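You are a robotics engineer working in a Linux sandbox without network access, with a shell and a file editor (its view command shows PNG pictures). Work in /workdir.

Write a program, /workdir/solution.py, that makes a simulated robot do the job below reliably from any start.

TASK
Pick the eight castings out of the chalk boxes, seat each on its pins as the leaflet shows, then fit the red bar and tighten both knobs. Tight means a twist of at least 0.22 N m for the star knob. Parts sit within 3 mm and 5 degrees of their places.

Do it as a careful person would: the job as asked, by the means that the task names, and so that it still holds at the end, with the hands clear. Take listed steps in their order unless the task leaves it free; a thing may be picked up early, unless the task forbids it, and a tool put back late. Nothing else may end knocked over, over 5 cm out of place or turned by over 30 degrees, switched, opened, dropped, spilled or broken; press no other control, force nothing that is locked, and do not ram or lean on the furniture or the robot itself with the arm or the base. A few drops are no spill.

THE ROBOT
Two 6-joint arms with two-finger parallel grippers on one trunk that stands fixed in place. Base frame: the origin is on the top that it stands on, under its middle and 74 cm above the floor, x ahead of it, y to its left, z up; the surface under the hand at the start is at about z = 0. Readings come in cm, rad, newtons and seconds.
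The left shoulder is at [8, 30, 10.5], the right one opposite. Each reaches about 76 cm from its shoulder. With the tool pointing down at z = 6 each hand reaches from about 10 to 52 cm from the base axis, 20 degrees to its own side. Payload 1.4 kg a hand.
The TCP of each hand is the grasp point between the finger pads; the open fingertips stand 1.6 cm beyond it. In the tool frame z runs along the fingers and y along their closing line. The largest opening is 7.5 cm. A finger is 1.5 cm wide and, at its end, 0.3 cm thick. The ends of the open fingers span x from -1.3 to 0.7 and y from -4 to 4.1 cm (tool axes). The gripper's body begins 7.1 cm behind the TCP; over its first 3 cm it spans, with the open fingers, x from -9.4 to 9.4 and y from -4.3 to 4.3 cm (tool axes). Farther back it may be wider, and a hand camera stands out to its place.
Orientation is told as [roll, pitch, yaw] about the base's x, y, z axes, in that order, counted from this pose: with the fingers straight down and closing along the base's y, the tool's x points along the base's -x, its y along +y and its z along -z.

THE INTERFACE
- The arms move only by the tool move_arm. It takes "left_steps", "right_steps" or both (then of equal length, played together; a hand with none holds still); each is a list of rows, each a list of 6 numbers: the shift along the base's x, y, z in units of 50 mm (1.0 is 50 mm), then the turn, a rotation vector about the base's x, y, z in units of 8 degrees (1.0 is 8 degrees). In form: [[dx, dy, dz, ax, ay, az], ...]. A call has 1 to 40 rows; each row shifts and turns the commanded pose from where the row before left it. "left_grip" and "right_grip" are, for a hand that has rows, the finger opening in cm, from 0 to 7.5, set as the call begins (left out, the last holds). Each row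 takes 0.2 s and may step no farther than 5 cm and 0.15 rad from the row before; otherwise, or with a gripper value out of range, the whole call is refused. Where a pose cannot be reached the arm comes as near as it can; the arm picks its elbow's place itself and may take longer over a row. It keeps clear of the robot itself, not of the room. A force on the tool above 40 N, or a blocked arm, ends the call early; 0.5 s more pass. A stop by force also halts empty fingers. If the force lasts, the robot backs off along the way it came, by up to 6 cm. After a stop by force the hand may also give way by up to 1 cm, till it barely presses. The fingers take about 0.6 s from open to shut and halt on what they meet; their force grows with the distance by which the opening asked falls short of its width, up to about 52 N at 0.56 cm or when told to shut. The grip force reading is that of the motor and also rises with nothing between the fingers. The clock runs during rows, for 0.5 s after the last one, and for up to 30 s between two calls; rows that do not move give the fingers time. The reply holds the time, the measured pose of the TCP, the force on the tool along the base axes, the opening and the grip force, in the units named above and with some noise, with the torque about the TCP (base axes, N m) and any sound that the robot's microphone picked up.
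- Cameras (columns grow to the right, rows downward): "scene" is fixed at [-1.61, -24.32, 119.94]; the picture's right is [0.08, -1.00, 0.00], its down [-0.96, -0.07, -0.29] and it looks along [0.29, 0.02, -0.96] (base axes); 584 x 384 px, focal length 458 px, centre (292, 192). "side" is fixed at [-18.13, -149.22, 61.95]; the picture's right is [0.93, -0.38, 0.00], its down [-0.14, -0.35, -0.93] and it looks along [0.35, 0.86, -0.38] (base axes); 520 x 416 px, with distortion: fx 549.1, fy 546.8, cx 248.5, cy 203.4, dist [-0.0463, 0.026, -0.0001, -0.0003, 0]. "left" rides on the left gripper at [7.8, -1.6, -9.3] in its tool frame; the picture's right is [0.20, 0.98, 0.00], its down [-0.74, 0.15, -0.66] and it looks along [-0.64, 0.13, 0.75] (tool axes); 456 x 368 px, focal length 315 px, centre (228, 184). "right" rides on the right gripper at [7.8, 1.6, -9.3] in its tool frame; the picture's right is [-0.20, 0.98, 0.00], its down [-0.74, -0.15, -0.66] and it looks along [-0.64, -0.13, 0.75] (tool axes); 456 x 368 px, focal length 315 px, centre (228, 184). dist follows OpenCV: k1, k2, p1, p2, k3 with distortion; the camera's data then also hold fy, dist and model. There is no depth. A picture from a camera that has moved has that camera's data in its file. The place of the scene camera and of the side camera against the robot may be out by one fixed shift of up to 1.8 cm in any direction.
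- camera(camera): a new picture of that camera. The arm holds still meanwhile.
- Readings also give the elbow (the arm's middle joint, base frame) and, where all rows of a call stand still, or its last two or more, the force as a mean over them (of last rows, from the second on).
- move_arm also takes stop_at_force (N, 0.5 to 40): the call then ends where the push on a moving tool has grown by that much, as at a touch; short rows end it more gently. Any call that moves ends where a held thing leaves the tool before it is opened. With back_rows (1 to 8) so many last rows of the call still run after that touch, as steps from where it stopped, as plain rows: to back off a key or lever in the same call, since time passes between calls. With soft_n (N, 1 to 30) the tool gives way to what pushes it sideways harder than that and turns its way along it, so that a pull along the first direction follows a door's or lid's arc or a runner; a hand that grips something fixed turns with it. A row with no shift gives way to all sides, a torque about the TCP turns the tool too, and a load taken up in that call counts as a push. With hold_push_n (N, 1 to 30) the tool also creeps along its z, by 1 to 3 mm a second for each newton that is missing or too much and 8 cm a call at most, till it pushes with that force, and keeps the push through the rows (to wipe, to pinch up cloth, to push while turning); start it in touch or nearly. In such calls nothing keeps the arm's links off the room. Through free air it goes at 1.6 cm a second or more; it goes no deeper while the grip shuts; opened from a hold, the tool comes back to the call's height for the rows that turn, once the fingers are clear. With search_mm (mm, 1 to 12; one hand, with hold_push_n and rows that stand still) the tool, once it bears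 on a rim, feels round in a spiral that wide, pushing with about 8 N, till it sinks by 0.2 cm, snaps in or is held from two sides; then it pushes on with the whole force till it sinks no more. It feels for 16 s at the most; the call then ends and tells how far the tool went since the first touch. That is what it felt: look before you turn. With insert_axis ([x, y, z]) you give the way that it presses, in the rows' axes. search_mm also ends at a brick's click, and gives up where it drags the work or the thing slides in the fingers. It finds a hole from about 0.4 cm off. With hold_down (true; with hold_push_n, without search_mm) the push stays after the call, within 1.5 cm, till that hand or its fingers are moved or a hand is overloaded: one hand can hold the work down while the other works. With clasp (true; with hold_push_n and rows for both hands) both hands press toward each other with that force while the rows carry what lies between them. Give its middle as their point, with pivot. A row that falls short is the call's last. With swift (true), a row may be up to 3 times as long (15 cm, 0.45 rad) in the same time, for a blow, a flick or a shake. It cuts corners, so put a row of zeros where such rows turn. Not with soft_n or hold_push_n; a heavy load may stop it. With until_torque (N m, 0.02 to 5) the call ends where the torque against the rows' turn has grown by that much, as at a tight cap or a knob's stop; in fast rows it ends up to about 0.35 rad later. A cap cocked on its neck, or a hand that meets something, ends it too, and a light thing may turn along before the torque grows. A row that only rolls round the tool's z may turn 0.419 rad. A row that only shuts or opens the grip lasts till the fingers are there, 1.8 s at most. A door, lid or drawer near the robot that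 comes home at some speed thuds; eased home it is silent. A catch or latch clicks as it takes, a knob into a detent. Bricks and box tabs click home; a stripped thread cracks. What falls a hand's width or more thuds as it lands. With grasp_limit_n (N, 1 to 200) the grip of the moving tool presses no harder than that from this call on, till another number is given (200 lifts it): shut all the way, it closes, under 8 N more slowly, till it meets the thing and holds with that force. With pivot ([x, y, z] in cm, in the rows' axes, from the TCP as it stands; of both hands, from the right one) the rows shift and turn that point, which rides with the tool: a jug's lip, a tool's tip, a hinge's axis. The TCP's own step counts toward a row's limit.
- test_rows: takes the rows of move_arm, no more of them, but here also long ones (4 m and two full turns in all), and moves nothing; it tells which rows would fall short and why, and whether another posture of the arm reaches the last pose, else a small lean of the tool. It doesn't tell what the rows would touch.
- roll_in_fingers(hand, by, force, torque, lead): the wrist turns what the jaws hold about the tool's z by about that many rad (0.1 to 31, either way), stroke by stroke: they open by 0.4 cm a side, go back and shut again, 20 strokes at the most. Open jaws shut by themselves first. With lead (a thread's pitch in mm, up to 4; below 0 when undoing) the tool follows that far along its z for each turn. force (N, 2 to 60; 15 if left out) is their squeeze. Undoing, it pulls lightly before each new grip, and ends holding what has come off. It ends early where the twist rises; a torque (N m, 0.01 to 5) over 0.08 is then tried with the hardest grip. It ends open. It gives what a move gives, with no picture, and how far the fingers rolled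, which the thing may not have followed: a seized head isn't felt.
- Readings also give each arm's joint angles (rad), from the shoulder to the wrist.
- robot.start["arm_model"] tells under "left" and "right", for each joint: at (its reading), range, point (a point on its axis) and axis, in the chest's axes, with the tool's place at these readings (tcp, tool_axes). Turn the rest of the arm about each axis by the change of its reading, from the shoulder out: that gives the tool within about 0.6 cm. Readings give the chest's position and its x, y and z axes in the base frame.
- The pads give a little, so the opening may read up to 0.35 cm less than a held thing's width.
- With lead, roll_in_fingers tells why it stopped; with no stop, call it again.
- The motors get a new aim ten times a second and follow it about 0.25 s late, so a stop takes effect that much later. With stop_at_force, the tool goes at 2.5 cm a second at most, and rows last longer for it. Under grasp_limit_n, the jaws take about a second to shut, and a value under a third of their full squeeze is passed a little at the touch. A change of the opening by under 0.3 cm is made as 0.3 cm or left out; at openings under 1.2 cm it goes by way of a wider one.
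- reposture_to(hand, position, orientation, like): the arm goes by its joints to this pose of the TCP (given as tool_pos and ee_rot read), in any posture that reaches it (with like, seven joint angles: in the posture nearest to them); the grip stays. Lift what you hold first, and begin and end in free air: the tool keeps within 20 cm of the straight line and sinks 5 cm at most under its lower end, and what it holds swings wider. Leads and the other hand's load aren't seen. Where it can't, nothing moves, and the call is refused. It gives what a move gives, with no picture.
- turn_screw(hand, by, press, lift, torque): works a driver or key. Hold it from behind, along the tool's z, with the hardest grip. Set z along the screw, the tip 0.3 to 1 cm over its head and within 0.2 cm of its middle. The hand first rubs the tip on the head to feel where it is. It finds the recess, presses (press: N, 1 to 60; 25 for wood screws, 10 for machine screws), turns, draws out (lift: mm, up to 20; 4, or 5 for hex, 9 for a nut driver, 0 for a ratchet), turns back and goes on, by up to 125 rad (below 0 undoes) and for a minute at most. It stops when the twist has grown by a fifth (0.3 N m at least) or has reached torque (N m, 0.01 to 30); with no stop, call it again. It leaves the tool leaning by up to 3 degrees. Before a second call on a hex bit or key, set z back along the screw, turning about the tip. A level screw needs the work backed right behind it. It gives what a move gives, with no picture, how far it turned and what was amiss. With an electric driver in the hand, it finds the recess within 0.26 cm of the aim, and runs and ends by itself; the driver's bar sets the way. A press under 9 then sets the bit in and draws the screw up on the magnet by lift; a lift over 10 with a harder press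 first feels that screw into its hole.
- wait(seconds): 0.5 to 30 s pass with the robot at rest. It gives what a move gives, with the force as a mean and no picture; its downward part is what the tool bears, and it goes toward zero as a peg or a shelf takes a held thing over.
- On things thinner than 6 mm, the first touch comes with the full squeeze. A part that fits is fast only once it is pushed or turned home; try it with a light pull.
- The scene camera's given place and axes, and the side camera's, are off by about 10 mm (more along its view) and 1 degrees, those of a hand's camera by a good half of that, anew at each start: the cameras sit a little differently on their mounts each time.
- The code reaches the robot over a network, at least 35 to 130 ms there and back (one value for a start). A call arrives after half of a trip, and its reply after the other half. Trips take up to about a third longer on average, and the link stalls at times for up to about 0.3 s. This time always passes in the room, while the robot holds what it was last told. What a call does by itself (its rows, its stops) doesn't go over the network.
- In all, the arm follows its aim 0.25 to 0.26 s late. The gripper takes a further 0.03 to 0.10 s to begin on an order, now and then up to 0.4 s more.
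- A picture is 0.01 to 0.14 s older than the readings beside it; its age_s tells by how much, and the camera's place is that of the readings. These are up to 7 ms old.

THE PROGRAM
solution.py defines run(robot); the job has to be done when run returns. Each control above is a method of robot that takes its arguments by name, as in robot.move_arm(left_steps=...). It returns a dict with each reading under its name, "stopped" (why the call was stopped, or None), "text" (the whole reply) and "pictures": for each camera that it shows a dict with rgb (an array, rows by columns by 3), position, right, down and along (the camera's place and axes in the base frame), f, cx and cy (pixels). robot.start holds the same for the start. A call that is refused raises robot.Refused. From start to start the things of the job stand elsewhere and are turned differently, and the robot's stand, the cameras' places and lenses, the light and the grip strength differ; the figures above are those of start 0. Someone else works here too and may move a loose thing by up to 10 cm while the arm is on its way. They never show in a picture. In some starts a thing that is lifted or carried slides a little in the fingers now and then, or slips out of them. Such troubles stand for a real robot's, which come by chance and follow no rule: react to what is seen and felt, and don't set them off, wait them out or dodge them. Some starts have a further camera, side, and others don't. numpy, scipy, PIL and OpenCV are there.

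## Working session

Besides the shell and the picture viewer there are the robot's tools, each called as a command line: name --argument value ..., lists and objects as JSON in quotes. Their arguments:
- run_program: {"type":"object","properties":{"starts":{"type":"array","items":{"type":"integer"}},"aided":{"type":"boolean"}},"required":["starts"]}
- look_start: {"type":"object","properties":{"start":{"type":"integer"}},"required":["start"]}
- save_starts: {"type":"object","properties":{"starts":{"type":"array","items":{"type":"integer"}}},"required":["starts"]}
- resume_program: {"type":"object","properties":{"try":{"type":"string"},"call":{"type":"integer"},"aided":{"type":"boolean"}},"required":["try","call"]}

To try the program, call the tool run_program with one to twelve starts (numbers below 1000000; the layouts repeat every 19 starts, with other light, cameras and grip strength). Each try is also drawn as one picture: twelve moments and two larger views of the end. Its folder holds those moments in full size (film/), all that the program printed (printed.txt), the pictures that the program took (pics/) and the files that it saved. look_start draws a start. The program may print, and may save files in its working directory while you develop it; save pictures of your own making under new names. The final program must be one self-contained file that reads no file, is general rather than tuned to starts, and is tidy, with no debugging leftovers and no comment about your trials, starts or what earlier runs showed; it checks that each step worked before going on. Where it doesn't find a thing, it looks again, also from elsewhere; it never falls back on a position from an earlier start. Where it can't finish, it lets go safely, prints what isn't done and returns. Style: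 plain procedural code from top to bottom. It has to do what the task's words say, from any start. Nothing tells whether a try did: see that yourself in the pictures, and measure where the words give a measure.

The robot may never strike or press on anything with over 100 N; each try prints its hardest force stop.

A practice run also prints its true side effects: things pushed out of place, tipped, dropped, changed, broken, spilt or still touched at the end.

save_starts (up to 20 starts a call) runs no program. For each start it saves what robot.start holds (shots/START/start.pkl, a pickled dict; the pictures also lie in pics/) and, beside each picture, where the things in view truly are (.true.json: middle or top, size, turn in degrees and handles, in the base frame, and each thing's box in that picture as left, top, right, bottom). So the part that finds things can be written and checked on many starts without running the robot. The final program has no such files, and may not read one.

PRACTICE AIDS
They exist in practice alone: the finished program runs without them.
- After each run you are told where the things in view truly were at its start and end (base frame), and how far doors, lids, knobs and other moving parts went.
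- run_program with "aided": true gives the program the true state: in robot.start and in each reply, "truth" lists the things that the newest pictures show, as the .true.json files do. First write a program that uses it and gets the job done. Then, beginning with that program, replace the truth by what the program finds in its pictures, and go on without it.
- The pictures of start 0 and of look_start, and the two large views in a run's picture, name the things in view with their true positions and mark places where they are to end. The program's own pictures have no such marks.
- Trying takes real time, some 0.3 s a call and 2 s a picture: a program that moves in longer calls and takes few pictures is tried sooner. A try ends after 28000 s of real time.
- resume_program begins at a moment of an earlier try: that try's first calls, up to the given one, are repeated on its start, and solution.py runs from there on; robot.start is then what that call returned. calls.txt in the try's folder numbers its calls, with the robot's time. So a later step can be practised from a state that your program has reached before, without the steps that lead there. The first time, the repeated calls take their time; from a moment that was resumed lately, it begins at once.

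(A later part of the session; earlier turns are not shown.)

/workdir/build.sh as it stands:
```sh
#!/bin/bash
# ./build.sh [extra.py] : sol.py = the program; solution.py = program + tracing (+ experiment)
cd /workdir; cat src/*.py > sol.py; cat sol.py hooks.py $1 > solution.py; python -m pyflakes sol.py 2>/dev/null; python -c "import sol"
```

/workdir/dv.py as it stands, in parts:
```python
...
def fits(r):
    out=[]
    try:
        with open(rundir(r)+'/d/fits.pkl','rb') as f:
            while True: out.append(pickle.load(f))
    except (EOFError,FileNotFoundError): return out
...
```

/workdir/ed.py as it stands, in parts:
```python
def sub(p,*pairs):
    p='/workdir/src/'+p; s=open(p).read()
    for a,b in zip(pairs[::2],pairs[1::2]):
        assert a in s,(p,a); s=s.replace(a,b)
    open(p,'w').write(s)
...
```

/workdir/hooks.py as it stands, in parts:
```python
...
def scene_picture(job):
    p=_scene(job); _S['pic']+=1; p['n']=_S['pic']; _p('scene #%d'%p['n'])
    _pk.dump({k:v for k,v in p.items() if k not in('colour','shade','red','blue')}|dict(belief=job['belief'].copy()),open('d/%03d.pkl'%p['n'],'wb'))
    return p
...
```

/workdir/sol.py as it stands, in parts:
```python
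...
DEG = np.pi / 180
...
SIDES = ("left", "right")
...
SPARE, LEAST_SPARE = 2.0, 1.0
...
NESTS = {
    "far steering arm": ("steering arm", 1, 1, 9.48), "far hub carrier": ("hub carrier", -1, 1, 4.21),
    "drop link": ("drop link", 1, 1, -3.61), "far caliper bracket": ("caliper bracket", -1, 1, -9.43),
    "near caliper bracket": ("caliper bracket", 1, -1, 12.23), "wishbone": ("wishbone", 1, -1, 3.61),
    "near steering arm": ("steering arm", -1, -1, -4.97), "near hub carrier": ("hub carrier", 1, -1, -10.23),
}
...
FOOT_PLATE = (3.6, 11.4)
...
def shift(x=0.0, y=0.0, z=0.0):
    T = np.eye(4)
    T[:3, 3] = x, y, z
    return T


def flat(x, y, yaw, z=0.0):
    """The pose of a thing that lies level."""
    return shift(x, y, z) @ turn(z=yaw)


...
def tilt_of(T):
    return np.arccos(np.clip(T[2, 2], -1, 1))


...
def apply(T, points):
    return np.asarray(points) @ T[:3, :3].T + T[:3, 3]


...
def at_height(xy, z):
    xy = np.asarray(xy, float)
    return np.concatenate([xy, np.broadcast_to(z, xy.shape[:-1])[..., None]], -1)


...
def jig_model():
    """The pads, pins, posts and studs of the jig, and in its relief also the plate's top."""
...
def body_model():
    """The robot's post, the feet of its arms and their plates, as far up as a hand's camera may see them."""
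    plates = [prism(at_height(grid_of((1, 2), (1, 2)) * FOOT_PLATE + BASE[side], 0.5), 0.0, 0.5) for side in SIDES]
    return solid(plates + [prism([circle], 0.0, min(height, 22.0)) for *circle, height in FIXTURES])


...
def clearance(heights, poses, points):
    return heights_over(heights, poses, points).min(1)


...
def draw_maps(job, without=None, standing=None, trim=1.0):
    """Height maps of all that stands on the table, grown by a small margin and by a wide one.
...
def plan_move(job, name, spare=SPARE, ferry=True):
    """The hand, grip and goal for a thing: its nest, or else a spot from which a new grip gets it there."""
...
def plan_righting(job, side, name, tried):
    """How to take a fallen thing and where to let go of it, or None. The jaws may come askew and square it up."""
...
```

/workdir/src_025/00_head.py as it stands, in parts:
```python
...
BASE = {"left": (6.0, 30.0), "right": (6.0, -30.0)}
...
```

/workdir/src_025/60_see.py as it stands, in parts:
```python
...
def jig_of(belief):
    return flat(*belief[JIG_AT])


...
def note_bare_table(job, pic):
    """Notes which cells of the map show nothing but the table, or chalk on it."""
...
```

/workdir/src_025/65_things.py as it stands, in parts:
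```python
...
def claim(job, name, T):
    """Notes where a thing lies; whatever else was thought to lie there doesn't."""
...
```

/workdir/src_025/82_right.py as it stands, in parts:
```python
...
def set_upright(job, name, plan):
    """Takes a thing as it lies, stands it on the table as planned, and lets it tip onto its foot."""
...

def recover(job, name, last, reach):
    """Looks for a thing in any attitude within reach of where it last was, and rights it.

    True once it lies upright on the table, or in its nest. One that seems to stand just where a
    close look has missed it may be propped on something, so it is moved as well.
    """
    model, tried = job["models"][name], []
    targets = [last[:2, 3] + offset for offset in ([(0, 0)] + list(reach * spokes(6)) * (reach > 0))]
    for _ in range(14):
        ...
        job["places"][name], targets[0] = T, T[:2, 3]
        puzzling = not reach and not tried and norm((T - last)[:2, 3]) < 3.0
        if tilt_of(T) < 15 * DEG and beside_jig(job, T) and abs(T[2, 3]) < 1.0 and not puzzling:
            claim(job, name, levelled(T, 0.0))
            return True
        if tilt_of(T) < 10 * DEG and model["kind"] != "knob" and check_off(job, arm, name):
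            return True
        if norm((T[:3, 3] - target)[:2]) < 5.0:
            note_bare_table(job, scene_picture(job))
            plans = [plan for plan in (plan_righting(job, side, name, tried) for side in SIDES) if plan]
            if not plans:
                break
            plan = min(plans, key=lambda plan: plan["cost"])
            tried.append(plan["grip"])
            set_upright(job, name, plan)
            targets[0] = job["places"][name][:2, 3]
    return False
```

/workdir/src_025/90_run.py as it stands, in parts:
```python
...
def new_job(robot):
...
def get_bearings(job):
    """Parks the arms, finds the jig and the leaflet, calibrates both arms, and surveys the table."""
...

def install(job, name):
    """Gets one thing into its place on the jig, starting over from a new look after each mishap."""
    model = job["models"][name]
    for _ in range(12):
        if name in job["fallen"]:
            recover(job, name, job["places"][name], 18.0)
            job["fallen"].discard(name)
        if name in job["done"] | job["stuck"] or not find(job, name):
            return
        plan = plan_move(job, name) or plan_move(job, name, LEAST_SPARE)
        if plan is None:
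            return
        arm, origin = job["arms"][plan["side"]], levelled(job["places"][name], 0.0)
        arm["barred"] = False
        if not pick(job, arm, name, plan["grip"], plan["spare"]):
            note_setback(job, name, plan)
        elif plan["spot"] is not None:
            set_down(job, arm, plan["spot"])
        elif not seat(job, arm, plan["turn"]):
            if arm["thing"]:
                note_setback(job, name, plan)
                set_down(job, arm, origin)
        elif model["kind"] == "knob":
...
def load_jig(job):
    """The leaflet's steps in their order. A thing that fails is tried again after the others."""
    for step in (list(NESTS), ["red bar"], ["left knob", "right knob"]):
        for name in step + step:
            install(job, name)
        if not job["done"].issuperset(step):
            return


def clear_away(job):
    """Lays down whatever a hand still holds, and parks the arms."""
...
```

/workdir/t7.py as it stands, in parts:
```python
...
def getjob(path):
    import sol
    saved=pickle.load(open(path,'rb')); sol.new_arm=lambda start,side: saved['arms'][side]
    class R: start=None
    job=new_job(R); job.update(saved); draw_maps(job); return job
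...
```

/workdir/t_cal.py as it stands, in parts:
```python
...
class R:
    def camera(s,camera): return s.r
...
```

```bash
cd /workdir; cat > t_foot.py <<'E'
import sol,t7,sys,time
from sol import *
np.set_printoptions(precision=2,suppress=True,linewidth=170)
sol.note_bare_table=lambda *a:None; sol.scene_picture=lambda job:None
job=t7.getjob('runs/024_start166/d/job_146.pkl'); job['jig']=jig_model(); job['body']=body_model()
def at(name,x,y,yaw):
    m=job['models'][name]
    if m['kind']!='casting': return flat(x,y,yaw*DEG)
    b=m['bosses']; mid=((b[:,:2]+b[:,2:3]).max(0)+(b[:,:2]-b[:,2:3]).min(0))/2
    return flat(x,y,(yaw+90)*DEG)@shift(*-mid)
def tell(name):
    p=plan_move(job,name,ferry=False) or plan_move(job,name,LEAST_SPARE,ferry=False) or plan_move(job,name) or plan_move(job,name,LEAST_SPARE)
    if p: return 'move'
    plans=[p for p in (plan_righting(job,s,name,[]) for s in SIDES) if p]
    if not plans: return 'NONE'
    r=min(plans,key=lambda p:p['cost']); g=job['places'][name]@r['grip']@r['skew']
    return 'right %s tcp %s z %s w %.1f cost %.1f stand %d'%(r['side'],g[:3,3],g[:3,2],r['width'],r['cost'],tilt_of(r['stand'])/DEG)
if __name__=='__main__':
    n='far caliper bracket'; print(job['places'][n][:2,3],at(n,16.2,-36.1,6)[:2,3],job['done'])
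    job['places'][n]=at(n,13.3,-35.8,-14); print(apply(job['places'][n],at_height(job['models'][n]['bosses'][:,:2],0))); print(tell(n))
    rng=np.random.default_rng(int(sys.argv[1])); keep=dict(job['places']); keep.pop(n); k=0
    while k<int(sys.argv[2]):
        name=rng.choice(list(NESTS)+['left knob']); r,a=rng.uniform(7,15),rng.uniform(-1.7,1.7); T=at(name,6+r*np.cos(a),-30+r*np.sin(a),rng.uniform(0,360))
        job['places']={m:U for m,U in keep.items() if m!=name}; draw_maps(job); P=apply(T,job['models'][name]['relief'][::7])
        if clearance(job['close map'],T[None],job['models'][name]['relief'][::7]*[1,1,0])[0]<-.1 or (abs(P[:,:2]-[6,-30])<FOOT_PLATE).all(1).any(): continue
        k+=1; job['places'][name]=T; print(name,'r %.1f a %.0f'%(r,a/DEG),tell(name),flush=True)
E
timeout 550 python t_foot.py 0 40
```

```text
[ 14.82 -37.4 ] [ 15.81 -36.54] {'far steering arm', 'far hub carrier', 'drop link'}
[[ 10.93 -39.54   0.  ]
 [ 12.96 -31.39   0.  ]
 [ 14.47 -37.33   0.  ]]
move
near steering arm r 9.4 a -15 move
far caliper bracket r 13.3 a -51 move
near hub carrier r 13.4 a -52 move
far steering arm r 12.9 a 41 move
left knob r 14.7 a -68 move
left knob r 13.4 a 83 move
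near steering arm r 14.4 a -85 move
near steering arm r 8.6 a 5 move
drop link r 14.3 a 52 move
left knob r 14.9 a -62 move
left knob r 14.0 a -80 move
near hub carrier r 8.8 a -27 right right tcp [ 13.72 -39.27   2.09] z [-0.25  0.43 -0.87] w 1.9 cost 7.5 stand 0
left knob r 8.4 a 34 right right tcp [ 13.25 -25.07   3.02] z [-0.36 -0.22 -0.91] w 3.7 cost 27.3 stand 0
wishbone r 14.5 a -59 move
far hub carrier r 11.5 a -54 move
left knob r 8.1 a -37 right right tcp [ 13.12 -35.76   3.23] z [-0.38  0.59 -0.71] w 3.7 cost 17.0 stand 11
near caliper bracket r 14.6 a -66 move
near hub carrier r 14.3 a 63 move
near steering arm r 11.9 a 38 move
near steering arm r 12.1 a 56 move
left knob r 14.0 a 86 move
drop link r 9.2 a 34 right right tcp [ 12.14 -21.04   2.25] z [-0.34 -0.06 -0.94] w 2.2 cost 18.7 stand 0
left knob r 12.3 a 37 move
far steering arm r 14.5 a -92 move
drop link r 8.9 a 45 right right tcp [ 11.69 -18.72   2.09] z [-0.05 -0.5  -0.87] w 2.2 cost 9.2 stand 11
left knob r 8.8 a 50 right right tcp [ 12.14 -23.03   2.92] z [-0.49 -0.32 -0.81] w 3.7 cost 17.5 stand 0
near hub carrier r 9.5 a -24 right right tcp [ 16.89 -38.83   2.09] z [-0.34  0.37 -0.87] w 1.8 cost 15.5 stand 0
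wishbone r 13.6 a -64 move
left knob r 12.3 a -55 move
near hub carrier r 11.0 a -59 move
left knob r 9.2 a -22 right right tcp [ 14.77 -33.88   3.6 ] z [-0.35  0.23 -0.91] w 3.8 cost 10.8 stand 0
drop link r 13.8 a -71 move
left knob r 14.3 a 54 move
drop link r 10.4 a -39 right right tcp [ 13.76 -41.51   2.09] z [-0.18  0.47 -0.87] w 2.2 cost 6.7 stand 0
far caliper bracket r 10.0 a -56 move
far hub carrier r 10.0 a -34 right right tcp [ 14.7  -41.02   2.09] z [-0.09  0.49 -0.87] w 1.8 cost 7.4 stand 0
wishbone r 11.4 a -40 move
left knob r 13.4 a 65 move
near caliper bracket r 13.1 a 51 move
far hub carrier r 12.0 a -54 move
```

```bash
cd /workdir; python - <<'E'
from ed import *
sub('82_right.py','''def recover(job, name, last, reach):''','''def move_into_the_open(job, name, tried):
    """Takes a thing by the best grip not tried yet, from any side, and stands it on a free spot. False if none fits."""
    note_bare_table(job, scene_picture(job))
    plans = [plan for plan in (plan_righting(job, side, name, tried) for side in SIDES) if plan]
    if plans:
        plan = min(plans, key=lambda plan: plan["cost"])
        tried.append(plan["grip"])
        set_upright(job, name, plan)
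    return bool(plans)


def recover(job, name, last, reach):''',
'''            note_bare_table(job, scene_picture(job))
            plans = [plan for plan in (plan_righting(job, side, name, tried) for side in SIDES) if plan]
            if not plans:
                break
            plan = min(plans, key=lambda plan: plan["cost"])
            tried.append(plan["grip"])
            set_upright(job, name, plan)
''','''            if not move_into_the_open(job, name, tried):
                break
''')
sub('90_run.py','''def install(job, name):
    """Gets one thing into its place on the jig, starting over from a new look after each mishap."""
    model = job["models"][name]
''','''def install(job, name, last_round):
    """Gets one thing into its place on the jig, starting over from a new look after each mishap.

    A thing that is too hemmed in for its usual grips waits till the last round, and is then taken by any grip.
    """
    model, tried = job["models"][name], []
''','''        if plan is None:
            return
''','''        if plan is None:
            if last_round and move_into_the_open(job, name, tried):
                continue
            return
''','''        for name in step + step:
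            install(job, name)
''','''        for last_round in (False, True):
            for name in step:
                install(job, name, last_round)
''')
E
grep -n "install\|def load_job" -A3 hooks.py | cut -c1-200 | head -40; tail -20 hooks.py | cut -c1-220
```

```text
110:for _n in ('load_casting','install'): _checkpoint(_n)
111-def resumed(robot,path):
112-    job=new_job.__wrapped__(robot,path) if hasattr(new_job,'__wrapped__') else None
113-    return job
114:def load_job(robot,path):
115-    saved=_pk.load(open(path,'rb')); global new_arm
116-    keep=new_arm; new_arm=lambda start,side: saved['arms'][side]
117-    job=new_job(robot); new_arm=keep; job.update(saved); [(a.setdefault('in_step',True),a.setdefault('barred',False)) for a in job['arms'].values()]; draw_maps(job); _S['calls']=int(path.split('_'
    def g(job,*a,**k):
        _pk.dump({x:v for x,v in job.items() if x not in('robot','models','outlines','jig','body','close map','wide map')},open('d/job_%d.pkl'%_S['calls'],'wb'))
        _p('CHECKPOINT',name,*[_fmt(x) for x in a]); return f(job,*a,**k)
    globals()[name]=g
for _n in ('find','pick','seat','set_down','line_up','recognise','lower','start_thread','draw_tight','check_bar_end','view_bar_end','check_off','tighten','note_setback','take','let_go','recover','set_upright','locate','p
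for _n in ('load_casting','install'): _checkpoint(_n)
def resumed(robot,path):
    job=new_job.__wrapped__(robot,path) if hasattr(new_job,'__wrapped__') else None
    return job
def load_job(robot,path):
    saved=_pk.load(open(path,'rb')); global new_arm
    keep=new_arm; new_arm=lambda start,side: saved['arms'][side]
    job=new_job(robot); new_arm=keep; job.update(saved); [(a.setdefault('in_step',True),a.setdefault('barred',False)) for a in job['arms'].values()]; draw_maps(job); _S['calls']=int(path.split('_')[-1][:-4]); return job
_run=run
def run(robot):
    t=_tm.time()
    try: (globals().get('experiment') or _run)(_Robot(robot))
    except Exception: print(_tb.format_exc()[-700:]); _p(_tb.format_exc())
    _pk.dump(_S.get('moves'),open('d/moves.pkl','wb')); _p('END real',round(_tm.time()-t),'cpu',round(_tm.process_time()))
    _out.close()
```

```bash
cd /workdir; cat > x6.py <<'E'
def experiment(robot):
    robot.start=dict(robot.start,pictures={s:robot.camera(camera=s)['pictures'][s] for s in SIDES})
    job=new_job(robot)
    for a in job['arms'].values(): a['in_step']=False
    get_bearings(job)
    for n in list(NESTS):
        if n!='far caliper bracket':
            claim(job,n,jig_of(job['belief'])@job['models'][n]['nest']); job['done'].add(n)
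    for last in (False,True): install(job,'far caliper bracket',last)
    clear_away(job); print('done',sorted(job['done']))
E
./build.sh x6.py; tail -12 runs/025_start280/calls.txt; sed -n 1,40p hooks.py | cut -c1-200
```

```text
357 796.7 s camera
358 800.4 s move_arm
359 800.4 s camera
360 803.4 s move_arm
361 803.5 s camera
362 806.2 s move_arm
363 806.3 s camera
364 809.7 s move_arm
365 818.3 s move_arm
366 824.3 s move_arm
367 824.4 s camera
368 832.0 s move_arm
# development only: wraps the functions of sol.py with tracing
import pickle as _pk, time as _tm, os as _os, traceback as _tb
np.set_printoptions(precision=2,suppress=True,linewidth=200)
_S=dict(n=0,t=0.,pic=0,depth=0,calls=0,job=None)
_os.makedirs('d',exist_ok=True)
_out=open('log.txt','w')
def _p(*a): print('%4d %6.1f'%(_S['calls'],_S['t']),'  '*_S['depth']+' '.join(str(x) for x in a),flush=True,file=_out)
def _fmt(x):
    if isinstance(x,np.ndarray) and x.shape==(4,4): return '<%.2f %.2f %.2f yaw %.1f tilt %.1f>'%(*x[:3,3],yaw_of(x if x[2,2]>0 else x@DOWN)/DEG,tilt_of(x if x[2,2]>0 else x@DOWN)/DEG)
    if isinstance(x,dict):
        if 'robot' in x or 'shade' in x: return ''
        if 'command' in x: return x['side']
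        if 'relief' in x: return x['name']
        return '{'+' '.join('%s=%s'%(k,_fmt(v)) for k,v in x.items() if k not in('covariance','good'))+'}'
    if isinstance(x,(float,np.floating)): return '%.2f'%x
    if isinstance(x,list): return ''
    if isinstance(x,tuple): return '('+' '.join(_fmt(v) for v in x)+')'
    if isinstance(x,np.ndarray): return str(x).replace('\n','') if x.size<12 else ''
    return str(x)
def _trace(name,enter=True):
    f=globals().get(name)
    if f is None: return
    def g(*a,**k):
        if enter: _p(name,*[_fmt(x) for x in a]); _S['depth']+=1
        try: r=f(*a,**k)
        finally:
            if enter: _S['depth']-=1
        if r is not None or not enter: _p('=>' if enter else name,_fmt(r))
        return r
    globals()[name]=g
class _Robot:
    def __init__(s,r): s.r=r; s.start=r.start; s.Refused=r.Refused
    def __getattr__(s,n):
        f=getattr(s.r,n)
        def g(**k):
            r=f(**k); _S['calls']+=1
            if 'time_s' in r: _S['t']=r['time_s']
            if r.get('stopped'): _p('STOPPED',r['stopped'])
            if n not in('move_arm','camera'): _p(n)
            elif n=='move_arm':
```

```bash
cd /workdir; python - <<'E'
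s=open('x6.py').read()
s=s.replace("    job=new_job(robot)\n","""    global plan_move
    real=plan_move
    def planning(job,name,*a,**k):
        p=real(job,name,*a,**k)
        return None if norm(job['places'][name][:2,3]-BASE['right'])<12 else p
    plan_move=planning
    job=new_job(robot)
""")
open('x6.py','w').write(s)
E
./build.sh x6.py
```

```text
(no output)
```

resume_program --try "025_start280" --call 368

```text
start 280: the program ran to its end; ended at 1362 s after 190 calls; force stops 0; side effects: none; picture: runs/026_start280/film.png
truly, at the start (base frame, cm): left-hand steering arm middle [39.2, -69.1, 1.0], turned 42.0 degrees; right-hand hub carrier middle [27.4, -4.8, 1.0], turned -85.0 degrees; drop link middle [41.2, 15.8, 1.0], turned -170.0 degrees; right-hand caliper bracket middle [16.2, -36.1, 1.0], turned 6.0 degrees; left-hand caliper bracket middle [11.4, -6.3, 1.0], turned -24.0 degrees; wishbone middle [44.2, -52.9, 1.0], turned -63.0 degrees; right-hand steering arm middle [19.8, 8.1, 1.0], turned -54.0 degrees; left-hand hub carrier middle [24.1, -60.8, 1.0], turned 83.0 degrees; keeper bar middle [49.4, -25.9, 1.2], turned -98.0 degrees; star knob middle [42.3, -0.5, 1.4], turned -8.0 degrees; star knob middle [27.5, -47.8, 1.4], turned 127.0 degrees; calculator middle [66.5, 31.0, 1.0], turned -102.0 degrees
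truly, at the end (base frame, cm): left-hand steering arm middle [37.7, -14.2, 2.8], turned -90.0 degrees; right-hand hub carrier middle [37.6, -21.4, 2.8], turned -91.0 degrees; drop link middle [37.7, -28.6, 2.8], turned -90.0 degrees; right-hand caliper bracket middle [14.1, -32.9, 1.0], turned -33.0 degrees; left-hand caliper bracket middle [26.3, -14.2, 2.8], turned 90.0 degrees; wishbone middle [26.7, -21.4, 2.8], turned 90.0 degrees; right-hand steering arm middle [26.4, -28.6, 2.8], turned 90.0 degrees; left-hand hub carrier middle [26.4, -35.8, 2.8], turned 90.0 degrees; keeper bar middle [49.4, -25.9, 1.2], turned -98.0 degrees; star knob middle [42.3, -0.5, 1.4], turned -8.0 degrees; star knob middle [27.5, -47.8, 1.4], turned 127.0 degrees
done ['drop link', 'far hub carrier', 'far steering arm', 'near caliper bracket', 'near hub carrier', 'near steering arm', 'wishbone']
```

```bash
cd /workdir; grep -av " match \| jig n" runs/026_start280/log.txt | sed 's/  */ /g' | awk '$1>=22' | grep -av " drive \| look #\|recognise\|=> False" | cut -c1-190 | head -70
```

```text
 29 911.8 calibrated True [ 30.49 -25.53 -0.03 1.22] [-2.97 -0.71 1.59 2.16 3.31 -0.79 0.22 0.02 0.31 -0.47 0.58] [-0.01 0. -0. -0.37 -0.2 0.88]
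 29 911.8 survey {'red bar': '<48.00 -26.00 0.00 yaw 82.0 tilt 0.0>', 'far caliper bracket': '<11.06 -36.55 0.00 yaw 76.0 tilt 0.0>', 'left knob': '<40.20 -0.60 0.00 yaw 0.0 tilt 0.0>', 'rig
 29 911.8 CHECKPOINT install far caliper bracket False
 29 911.8 find far caliper bracket
 29 911.8 plan far caliper bracket <11.06 -36.55 0.00 yaw 76.0 tilt 0.0> None 
 34 943.0 recover far caliper bracket <11.06 -36.55 0.00 yaw 76.0 tilt 0.0> 0.00
 38 948.4 locate far caliper bracket [ 11.06 -36.55 2.5 ]
 38 948.4 pics 12 found False [ 7.72 -35.41 3.61] 75 TRUE 
 38 948.4 => <8.27 -36.39 3.32 yaw -130.6 tilt 75.4>
 42 971.6 scene #14
 42 971.6 survey {'red bar': '<48.00 -26.00 0.00 yaw 82.0 tilt 0.0>', 'left knob': '<40.20 -0.60 0.00 yaw 0.0 tilt 0.0>', 'right knob': '<26.00 -47.80 0.00 yaw 0.0 tilt 0.0>'} leaflet [[ 57.
 45 980.7 scene #15
 45 980.7 survey {'red bar': '<48.00 -26.00 0.00 yaw 82.0 tilt 0.0>', 'right knob': '<26.20 -48.00 0.00 yaw 0.0 tilt 0.0>', 'left knob': '<40.40 -0.40 0.00 yaw 0.0 tilt 0.0>'} leaflet [[ 57.
 48 989.8 scene #16
 48 989.8 survey {'red bar': '<48.00 -26.00 0.00 yaw 82.0 tilt 0.0>', 'right knob': '<26.00 -48.00 0.00 yaw 0.0 tilt 0.0>', 'left knob': '<40.20 -0.60 0.00 yaw 0.0 tilt 0.0>'} leaflet [[ 57.
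 68 1034.6 => True
 68 1034.6 => True
 68 1034.6 plan far caliper bracket <10.73 -36.45 0.04 yaw 73.3 tilt 0.0> None 
 68 1034.6 plan far caliper bracket <10.73 -36.45 0.04 yaw 73.3 tilt 0.0> None 
 68 1034.6 CHECKPOINT install far caliper bracket True
 68 1034.6 find far caliper bracket
 68 1034.6 plan far caliper bracket <10.73 -36.45 0.04 yaw 73.3 tilt 0.0> None 
 72 1039.6 recover far caliper bracket <10.73 -36.45 0.04 yaw 73.3 tilt 0.0> 0.00
 76 1045.0 locate far caliper bracket [ 10.73 -36.45 2.5 ]
 76 1045.0 pics 28 found False [ 9.31 -33.13 2. ] 28 TRUE 
 76 1045.0 => <9.07 -32.79 0.91 yaw -68.3 tilt 28.5>
 80 1068.2 scene #30
 80 1068.2 survey {'red bar': '<48.00 -26.00 0.00 yaw 82.0 tilt 0.0>', 'left knob': '<40.20 -0.60 0.00 yaw 0.0 tilt 0.0>', 'right knob': '<26.00 -47.80 0.00 yaw 0.0 tilt 0.0>'} leaflet [[ 57
 83 1077.2 scene #31
 83 1077.2 survey {'red bar': '<48.00 -26.00 0.00 yaw 82.0 tilt 0.0>', 'right knob': '<26.00 -47.80 0.00 yaw 0.0 tilt 0.0>', 'left knob': '<40.20 -0.60 0.00 yaw 0.0 tilt 0.0>'} leaflet [[ 57
 86 1086.3 scene #32
 86 1086.3 survey {'red bar': '<48.00 -26.00 0.00 yaw 82.0 tilt 0.0>', 'left knob': '<40.20 -0.60 0.00 yaw 0.0 tilt 0.0>', 'right knob': '<26.00 -47.80 0.00 yaw 0.0 tilt 0.0>'} leaflet [[ 57
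 106 1131.2 => True
 106 1131.2 => True
 106 1131.2 plan far caliper bracket <10.67 -36.47 0.04 yaw 73.3 tilt 0.0> None 
 106 1131.2 plan far caliper bracket <10.67 -36.47 0.04 yaw 73.3 tilt 0.0> None 
 107 1131.2 scene #42
 107 1131.2 plan_righting left far caliper bracket 
 107 1131.2 plan_righting right far caliper bracket 
 107 1131.2 => {side=right grip=<-3.80 0.97 2.30 yaw 165.0 tilt 0.0> skew=<0.00 0.27 0.05 yaw 0.0 tilt 20.0> width=2.20 cost=18.18 stand=<30.94 -54.20 0.00 yaw 45.0 tilt 0.0>}
 107 1131.2 set_upright far caliper bracket {side=right grip=<-3.80 0.97 2.30 yaw 165.0 tilt 0.0> skew=<0.00 0.27 0.05 yaw 0.0 tilt 20.0> width=2.20 cost=18.18 stand=<30.94 -54.20 0.00 yaw 4
 109 1144.7 TEXT right hand out of reach, approached as far as the arm can: row 12 (row 12: the arm would meet the robot's body; short by 1.0 cm and 0.052 rad)
 109 1144.7 find far caliper bracket
 109 1144.7 plan far caliper bracket <10.67 -36.47 0.04 yaw 73.3 tilt 0.0> None 
 113 1154.5 recover far caliper bracket <10.67 -36.47 0.04 yaw 73.3 tilt 0.0> 0.00
 117 1159.9 locate far caliper bracket [ 10.67 -36.47 2.5 ]
 117 1159.9 pics 45 found False [ 14.87 -51.18 5.79] 100 TRUE 
 117 1159.9 => <14.66 -52.17 6.35 yaw 107.2 tilt 79.4>
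 121 1184.4 reposture_to
 123 1185.1 scene #47
 123 1185.1 survey {'red bar': '<48.00 -26.00 0.00 yaw 82.0 tilt 0.0>', 'left knob': '<40.20 -0.60 0.00 yaw 0.0 tilt 0.0>', 'right knob': '<26.00 -47.80 0.00 yaw 0.0 tilt 0.0>'} leaflet [[ 5
 126 1194.4 scene #48
 126 1194.4 survey {'red bar': '<48.00 -26.00 0.00 yaw 82.0 tilt 0.0>', 'left knob': '<40.20 -0.60 0.00 yaw 0.0 tilt 0.0>', 'right knob': '<25.80 -47.60 0.00 yaw 0.0 tilt 0.0>'} leaflet [[ 5
 129 1203.9 scene #49
 129 1203.9 survey {'red bar': '<48.00 -26.00 0.00 yaw 82.0 tilt 0.0>', 'left knob': '<40.20 -0.60 0.00 yaw 0.0 tilt 0.0>', 'right knob': '<25.80 -47.80 0.00 yaw 0.0 tilt 0.0>'} leaflet [[ 5
 149 1250.8 => True
 149 1250.8 => True
 149 1250.8 plan far caliper bracket <10.66 -36.38 0.03 yaw 73.4 tilt 0.0> None 
 149 1250.8 plan far caliper bracket <10.66 -36.38 0.03 yaw 73.4 tilt 0.0> None 
 150 1250.8 scene #59
 150 1250.8 plan_righting left far caliper bracket 
 150 1250.8 plan_righting right far caliper bracket 
 150 1250.8 => {side=right grip=<-4.60 0.83 2.09 yaw 180.0 tilt 30.0> skew=<0.00 0.27 0.05 yaw 0.0 tilt 20.0> width=2.46 cost=20.09 stand=<30.85 -54.15 0.00 yaw 15.0 tilt 0.0>}
 150 1250.8 set_upright far caliper bracket {side=right grip=<-4.60 0.83 2.09 yaw 180.0 tilt 30.0> skew=<0.00 0.27 0.05 yaw 0.0 tilt 20.0> width=2.46 cost=20.09 stand=<30.85 -54.15 0.00 yaw 
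 154 1266.2 fingers 4.1 gap 4.08 force 0.0
 155 1267.8 take right far caliper bracket <-4.58 0.56 2.04 yaw -174.6 tilt 35.5> 2.46 1.76
 159 1273.2 fingers 0.0 gap 2.19 force 54.1
 159 1273.2 => True
 160 1274.3 STOPPED stopped in row 3 (right hand): the held thing left the tool; the commanded pose is now the measured one
 160 1274.3 TEXT right hand out of reach, approached as far as the arm can: row 2 (row 2: the arm would meet the robot's body; short by 0.6 cm and 0.0 rad) | stopped in row 3 (right hand): t
```

```bash
cd /workdir; ls; wc -l src/*.py; cat build.sh; diff sol.py sol_v25.py | head -120
```

```text
V.pkl
a1.py
a2.py
a3.py
a4.py
ba.py
ba2.pkl
ba2.py
ba3.py
ba4.py
best.pkl
build.sh
cal.py
dev.py
dv.py
e1.py
e2.py
e3.py
e4.py
e5.py
ed.py
fing.py
fing2.py
found.pkl
hooks.py
kc.pkl
kin.py
ks.pkl
lint.py
p1.txt
p2.txt
pics
pl.py
probeL.pkl
rand.pkl
rand.txt
resume.txt
rows.pkl
runs
shots
sm.sh
sol.py
sol_bg.py
sol_v20.py
sol_v23.py
sol_v24.py
sol_v25.py
solution.py
src
src_011
src_021
src_023
src_024
src_025
start0
t7.py
t_243.py
t_243b.py
t_all.py
t_app.py
t_bias.py
t_bo.py
t_body.py
t_c107.py
t_cal.py
t_cases.py
t_ch.py
t_chroma.py
t_col.py
t_dist.py
t_ev.py
t_f2.py
t_fall.py
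t_foot.py
t_fr.py
t_hand.py
t_k.py
t_kall.py
t_kc.py
t_kh.py
t_kh2.py
t_knob.py
t_kpix.py
t_kr.py
t_kr2.py
t_kr3.py
t_kraw.py
t_ks.py
t_ks2.py
t_ks3.py
t_kz.py
t_lall.py
t_lall2.py
t_load.py
t_loc.py
t_mv.py
t_near.py
t_onjig.py
t_plain.py
t_plan.py
t_probe.py
t_probe2.py
t_r2.py
t_rand.py
t_right.py
t_sc2.py
t_scene.py
t_show.py
t_sk.py
t_v.py
t_wb.py
truth.py
v
views.pkl
vis.py
x1.py
x2.py
x3.py
x4.py
x5.py
x6.py
   135 src/00_head.py
    96 src/10_geom.py
   115 src/20_edges.py
   205 src/30_models.py
   216 src/40_find.py
   296 src/50_arm.py
   151 src/60_see.py
   163 src/65_things.py
   121 src/70_plan.py
   143 src/75_fallen.py
   211 src/80_handle.py
   149 src/82_right.py
   105 src/85_knob.py
   111 src/90_run.py
  2217 total
#!/bin/bash
# ./build.sh [extra.py] : sol.py = the program; solution.py = program + tracing (+ experiment)
cd /workdir; cat src/*.py > sol.py; cat sol.py hooks.py $1 > solution.py; python -m pyflakes sol.py 2>/dev/null; python -c "import sol"
1955,1965d1954
< def move_into_the_open(job, name, tried):
<     """Takes a thing by the best grip not tried yet, from any side, and stands it on a free spot. False if none fits."""
<     note_bare_table(job, scene_picture(job))
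<     plans = [plan for plan in (plan_righting(job, side, name, tried) for side in SIDES) if plan]
<     if plans:
<         plan = min(plans, key=lambda plan: plan["cost"])
<         tried.append(plan["grip"])
<         set_upright(job, name, plan)
<     return bool(plans)
< 
< 
1998c1987,1989
<             if not move_into_the_open(job, name, tried):
---
>             note_bare_table(job, scene_picture(job))
>             plans = [plan for plan in (plan_righting(job, side, name, tried) for side in SIDES) if plan]
>             if not plans:
1999a1991,1993
>             plan = min(plans, key=lambda plan: plan["cost"])
>             tried.append(plan["grip"])
>             set_upright(job, name, plan)
2149,2154c2143,2145
< def install(job, name, last_round):
<     """Gets one thing into its place on the jig, starting over from a new look after each mishap.
< 
<     A thing that is too hemmed in for its usual grips waits till the last round, and is then taken by any grip.
<     """
<     model, tried = job["models"][name], []
---
> def install(job, name):
>     """Gets one thing into its place on the jig, starting over from a new look after each mishap."""
>     model = job["models"][name]
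2163,2164d2153
<             if last_round and move_into_the_open(job, name, tried):
<                 continue
2189,2191c2178,2179
<         for last_round in (False, True):
<             for name in step:
<                 install(job, name, last_round)
---
>         for name in step + step:
>             install(job, name)
```

```bash
cd /workdir; grep -av " match \| jig n" runs/026_start280/log.txt | awk '$1>=140' | cut -c1-220 | head -80
```

```text
 140 1226.9   drive r 8 err [ 0.07 -0.06 -0.08] dq [ 0.2   0.19  0.05 -0.2  -0.14 -0.01] F [-3.0, 0.8, -1.1] Mz -0.04 gap 7.48
 141 1226.9   look #55 <17.54 -44.70 16.80 yaw -74.5 tilt 10.0>
 141 1226.9   recognise   far caliper bracket [ 20.  -54.    1.5] 17
 141 1226.9   => False
 142 1229.9   drive r 8 err [-0.05  0.03 -0.03] dq [-0.03 -0.33  0.44 -0.3   0.08  0.14] F [-2.8, 1.6, -1.2] Mz -0.04 gap 7.48
 143 1229.9   look #56 <30.14 -48.08 16.85 yaw -36.7 tilt 10.1>
 143 1229.9   recognise   far caliper bracket [ 38.  -54.    1.5] 17
 143 1229.9   => False
 144 1232.8   drive r 7 err [-0.1  -0.1   0.05] dq [-0.12 -0.68  0.99 -0.78 -0.11  0.16] F [-3.6, 1.3, -1.1] Mz 0.0 gap 7.48
 145 1232.8   look #57 <44.84 -48.74 15.00 yaw -25.6 tilt 20.4>
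 145 1232.8   recognise   far caliper bracket [ 56.  -54.    1.5] 17
 145 1232.8   => False
 146 1236.2   drive r 10 err [-0.    0.01 -0.12] dq [ 0.17 -0.    0.27 -0.18  0.02  1.11] F [2.8, -2.3, 2.4] Mz 0.01 gap 7.48
 148 1250.8   drive l 34 err [-0.13 -0.66 -0.51] dq [-0.24  1.38 -0.88 -0.68  0.14  0.36] F [-0.8, 3.0, -1.6] Mz 0.07 gap 7.46
 149 1250.8   look #58 <8.16 -18.04 15.19 yaw -108.3 tilt 30.3>
 149 1250.8   recognise   far caliper bracket [  2.  -36.    1.5] 17
 149 1250.8   => True
 149 1250.8 => True
 149 1250.8 plan far caliper bracket <10.66 -36.38 0.03 yaw 73.4 tilt 0.0> None 
 149 1250.8 plan far caliper bracket <10.66 -36.38 0.03 yaw 73.4 tilt 0.0> None 
 150 1250.8 scene #59
 150 1250.8 plan_righting  left far caliper bracket 
 150 1250.8 plan_righting  right far caliper bracket 
 150 1250.8 => {side=right grip=<-4.60 0.83 2.09 yaw 180.0 tilt 30.0> skew=<0.00 0.27 0.05 yaw 0.0 tilt 20.0> width=2.46 cost=20.09 stand=<30.85 -54.15 0.00 yaw 15.0 tilt 0.0>}
 150 1250.8 set_upright  far caliper bracket {side=right grip=<-4.60 0.83 2.09 yaw 180.0 tilt 30.0> skew=<0.00 0.27 0.05 yaw 0.0 tilt 20.0> width=2.46 cost=20.09 stand=<30.85 -54.15 0.00 yaw 15.0 tilt 0.0>}
 151 1260.9   drive l 24 err [-0.21 -0.23 -0.14] dq [ 0.01 -0.54  0.84 -0.1   0.22 -0.04] F [2.3, 2.5, 2.4] Mz 0.01 gap 7.46
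 152 1264.9   drive r 9 err [-0.07  0.19 -0.06] dq [-0.15  0.17  0.34 -0.04  0.07  0.29] F [0.1, 0.3, 2.0] Mz 0.0 gap 7.48
 153 1264.9   look #60 <9.28 -42.00 4.25 yaw -101.1 tilt 35.9>
 154 1266.2   fingers 4.1 gap 4.08 force 0.0
 155 1267.8   drive r 2 err [0.03 0.08 0.12] dq [ 0.21  0.14 -0.15  0.46 -0.04 -0.24] F [-1.2, -2.5, -0.2] Mz 0.0 gap 4.08
 155 1267.8   take  right far caliper bracket <-4.58 0.56 2.04 yaw -174.6 tilt 35.5> 2.46 1.76
 156 1269.5     drive r 3 err [-0.03  0.21  0.23] dq [-0.    0.03 -0.03  0.76  0.01 -0.16] F [2.8, -2.3, 5.0] Mz -0.08 gap 4.09
 157 1270.9     drive r 1 err [-0.03  0.19  0.21] dq [ 0.04  0.02 -0.04  0.71  0.01  0.01] F [2.6, -2.2, 4.8] Mz -0.03 gap 4.09
 158 1272.3     drive r 1 err [-0.03  0.19  0.2 ] dq [-0.03  0.1  -0.04  0.68  0.08  0.15] F [2.1, 0.1, 5.2] Mz -0.04 gap 4.09
 159 1273.2     fingers 0.0 gap 2.19 force 54.1
 159 1273.2   => True
 160 1274.3   STOPPED stopped in row 3 (right hand): the held thing left the tool; the commanded pose is now the measured one
 160 1274.3   TEXT right hand out of reach, approached as far as the arm can: row 2 (row 2: the arm would meet the robot's body; short by 0.6 cm and 0.0 rad) | stopped in row 3 (right hand): the held thing left the tool;
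 160 1274.3   drive r 7 err [ 0.02  0.01 -4.72] dq [ -0.02   6.74   5.04 -11.58   0.14   0.18] F [1.4, -0.1, -2.5] Mz -0.03 gap 0.0
 160 1274.3   set_down  right <30.85 -54.15 0.00 yaw 15.0 tilt 0.0>
 160 1274.3     let_go  right 2.00
 161 1275.2       fingers 2.0 gap 2.0 force 0.0
 162 1277.8       drive r 7 err [ 0.06 -0.3  -0.27] dq [-0.1   0.12 -0.11 -0.83  0.05 -0.07] F [-1.7, 2.3, -0.5] Mz 0.05 gap 2.0
 162 1277.8 recover  far caliper bracket <10.34 -35.38 0.00 yaw 73.6 tilt 0.0> 18.00
 163 1285.9   drive l 23 err [ 0.07  0.22 -0.02] dq [ 0.16 -0.85  1.43 -0.71 -0.11 -0.05] F [-1.7, 5.4, -2.5] Mz 0.01 gap 7.46
 164 1286.6   reposture_to
 166 1287.4   look #61 <13.81 -18.58 15.28 yaw -101.1 tilt 30.5>
 167 1289.9   drive l 6 err [-0.    0.01 -0.41] dq [ 0.07  0.32  0.33 -0.15 -0.23 -0.04] F [0.8, -5.6, 2.4] Mz -0.07 gap 7.46
 168 1289.9   look #62 <9.13 -15.81 16.30 yaw -86.2 tilt 29.6>
 168 1289.9   locate  far caliper bracket  [ 10.34 -35.38   2.5 ]
 168 1289.9     pics 61 found False [ 12.21 -33.12   0.93] 2 TRUE 
 168 1289.9   => <11.66 -33.22 -0.08 yaw 54.9 tilt 2.0>
 169 1296.1   fingers 7.5 gap 7.46 force 0.1
 170 1302.7   drive l 24 err [-0.02 -0.43  0.26] dq [-0.31 -0.94  0.32  0.37  0.26  1.46] F [2.3, 2.9, 1.6] Mz 0.03 gap 7.46
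 171 1306.8   drive r 15 err [ 0.35 -0.11 -0.04] dq [-0.12 -0.01  0.12 -0.96  0.11 -0.04] F [0.2, -1.6, -1.2] Mz 0.01 gap 7.46
 172 1307.6   reposture_to
 174 1308.4   look #63 <29.69 -31.69 14.17 yaw -103.7 tilt 1.1>
 175 1311.7   drive r 10 err [ 0.04 -0.03 -0.13] dq [-0.02  0.5  -0.06  0.02 -0.04  0.06] F [-2.0, -0.8, -2.3] Mz -0.06 gap 7.46
 176 1311.7   look #64 <25.47 -32.68 13.95 yaw -43.5 tilt 0.4>
 177 1314.9   drive r 10 err [-0.06 -0.02  0.17] dq [-0.04 -0.27 -0.19  0.26 -0.06 -0.01] F [0.4, -0.3, -1.5] Mz -0.02 gap 7.46
 178 1314.9   look #65 <24.38 -36.44 14.32 yaw 16.5 tilt 0.2>
 179 1318.2   drive r 10 err [ 0.44 -0.06 -0.04] dq [ 0.03  0.25 -0.14 -0.86  0.07  0.13] F [1.9, -0.3, 2.5] Mz -0.04 gap 7.46
 180 1318.2   look #66 <27.67 -39.29 14.06 yaw 76.5 tilt 0.5>
 180 1318.2   locate  far caliper bracket  [ 28.34 -35.38   2.5 ]
 180 1318.2     pics 63 found True [ 15.25 -31.33   4.55] 82 TRUE 
 180 1318.2   => <14.25 -31.75 4.94 yaw 56.3 tilt 82.9>
 181 1330.5   drive r 12 err [-0.02 -0.31 -0.1 ] dq [-0.33 -0.04  0.32 -0.89  0.13  0.28] F [-0.2, 2.5, -1.9] Mz 0.06 gap 7.46
 183 1341.1   drive l 24 err [-0.27 -0.42  0.15] dq [-0.56  0.73 -1.53  0.34  0.37  0.14] F [-1.2, 3.1, -1.3] Mz 0.04 gap 7.46
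 184 1341.1   look #67 <19.59 -18.80 13.79 yaw -112.8 tilt 30.3>
 185 1344.3   drive l 10 err [ 0.13  0.11 -0.28] dq [ 0.26 -0.26  1.01 -0.7  -0.27 -0.05] F [1.3, -5.7, 1.6] Mz -0.06 gap 7.46
 186 1344.3   look #68 <12.55 -17.32 13.33 yaw -82.3 tilt 30.0>
 186 1344.3   locate  far caliper bracket  [ 14.25 -31.75   2.5 ]
 186 1344.3     pics 67 found True [ 12.42 -33.52   0.7 ] 1 TRUE 
 186 1344.3   => <11.83 -33.57 -0.30 yaw 55.0 tilt 1.6>
 186 1344.3 => True
 186 1344.3 find  far caliper bracket
 186 1344.3   plan far caliper bracket <11.83 -33.57 0.00 yaw 55.0 tilt 0.0> None 
 187 1351.5   drive l 6 err [0.14 0.23 0.05] dq [ 0.18 -0.89  1.38 -0.71  0.05 -0.24] F [-1.5, 5.0, -1.6] Mz 0.03 gap 7.46
 188 1351.5   look #69 <14.51 -19.07 12.69 yaw -99.9 tilt 30.3>
 188 1351.5   recognise   far caliper bracket [ 11.83 -33.57   1.5 ] 12
```

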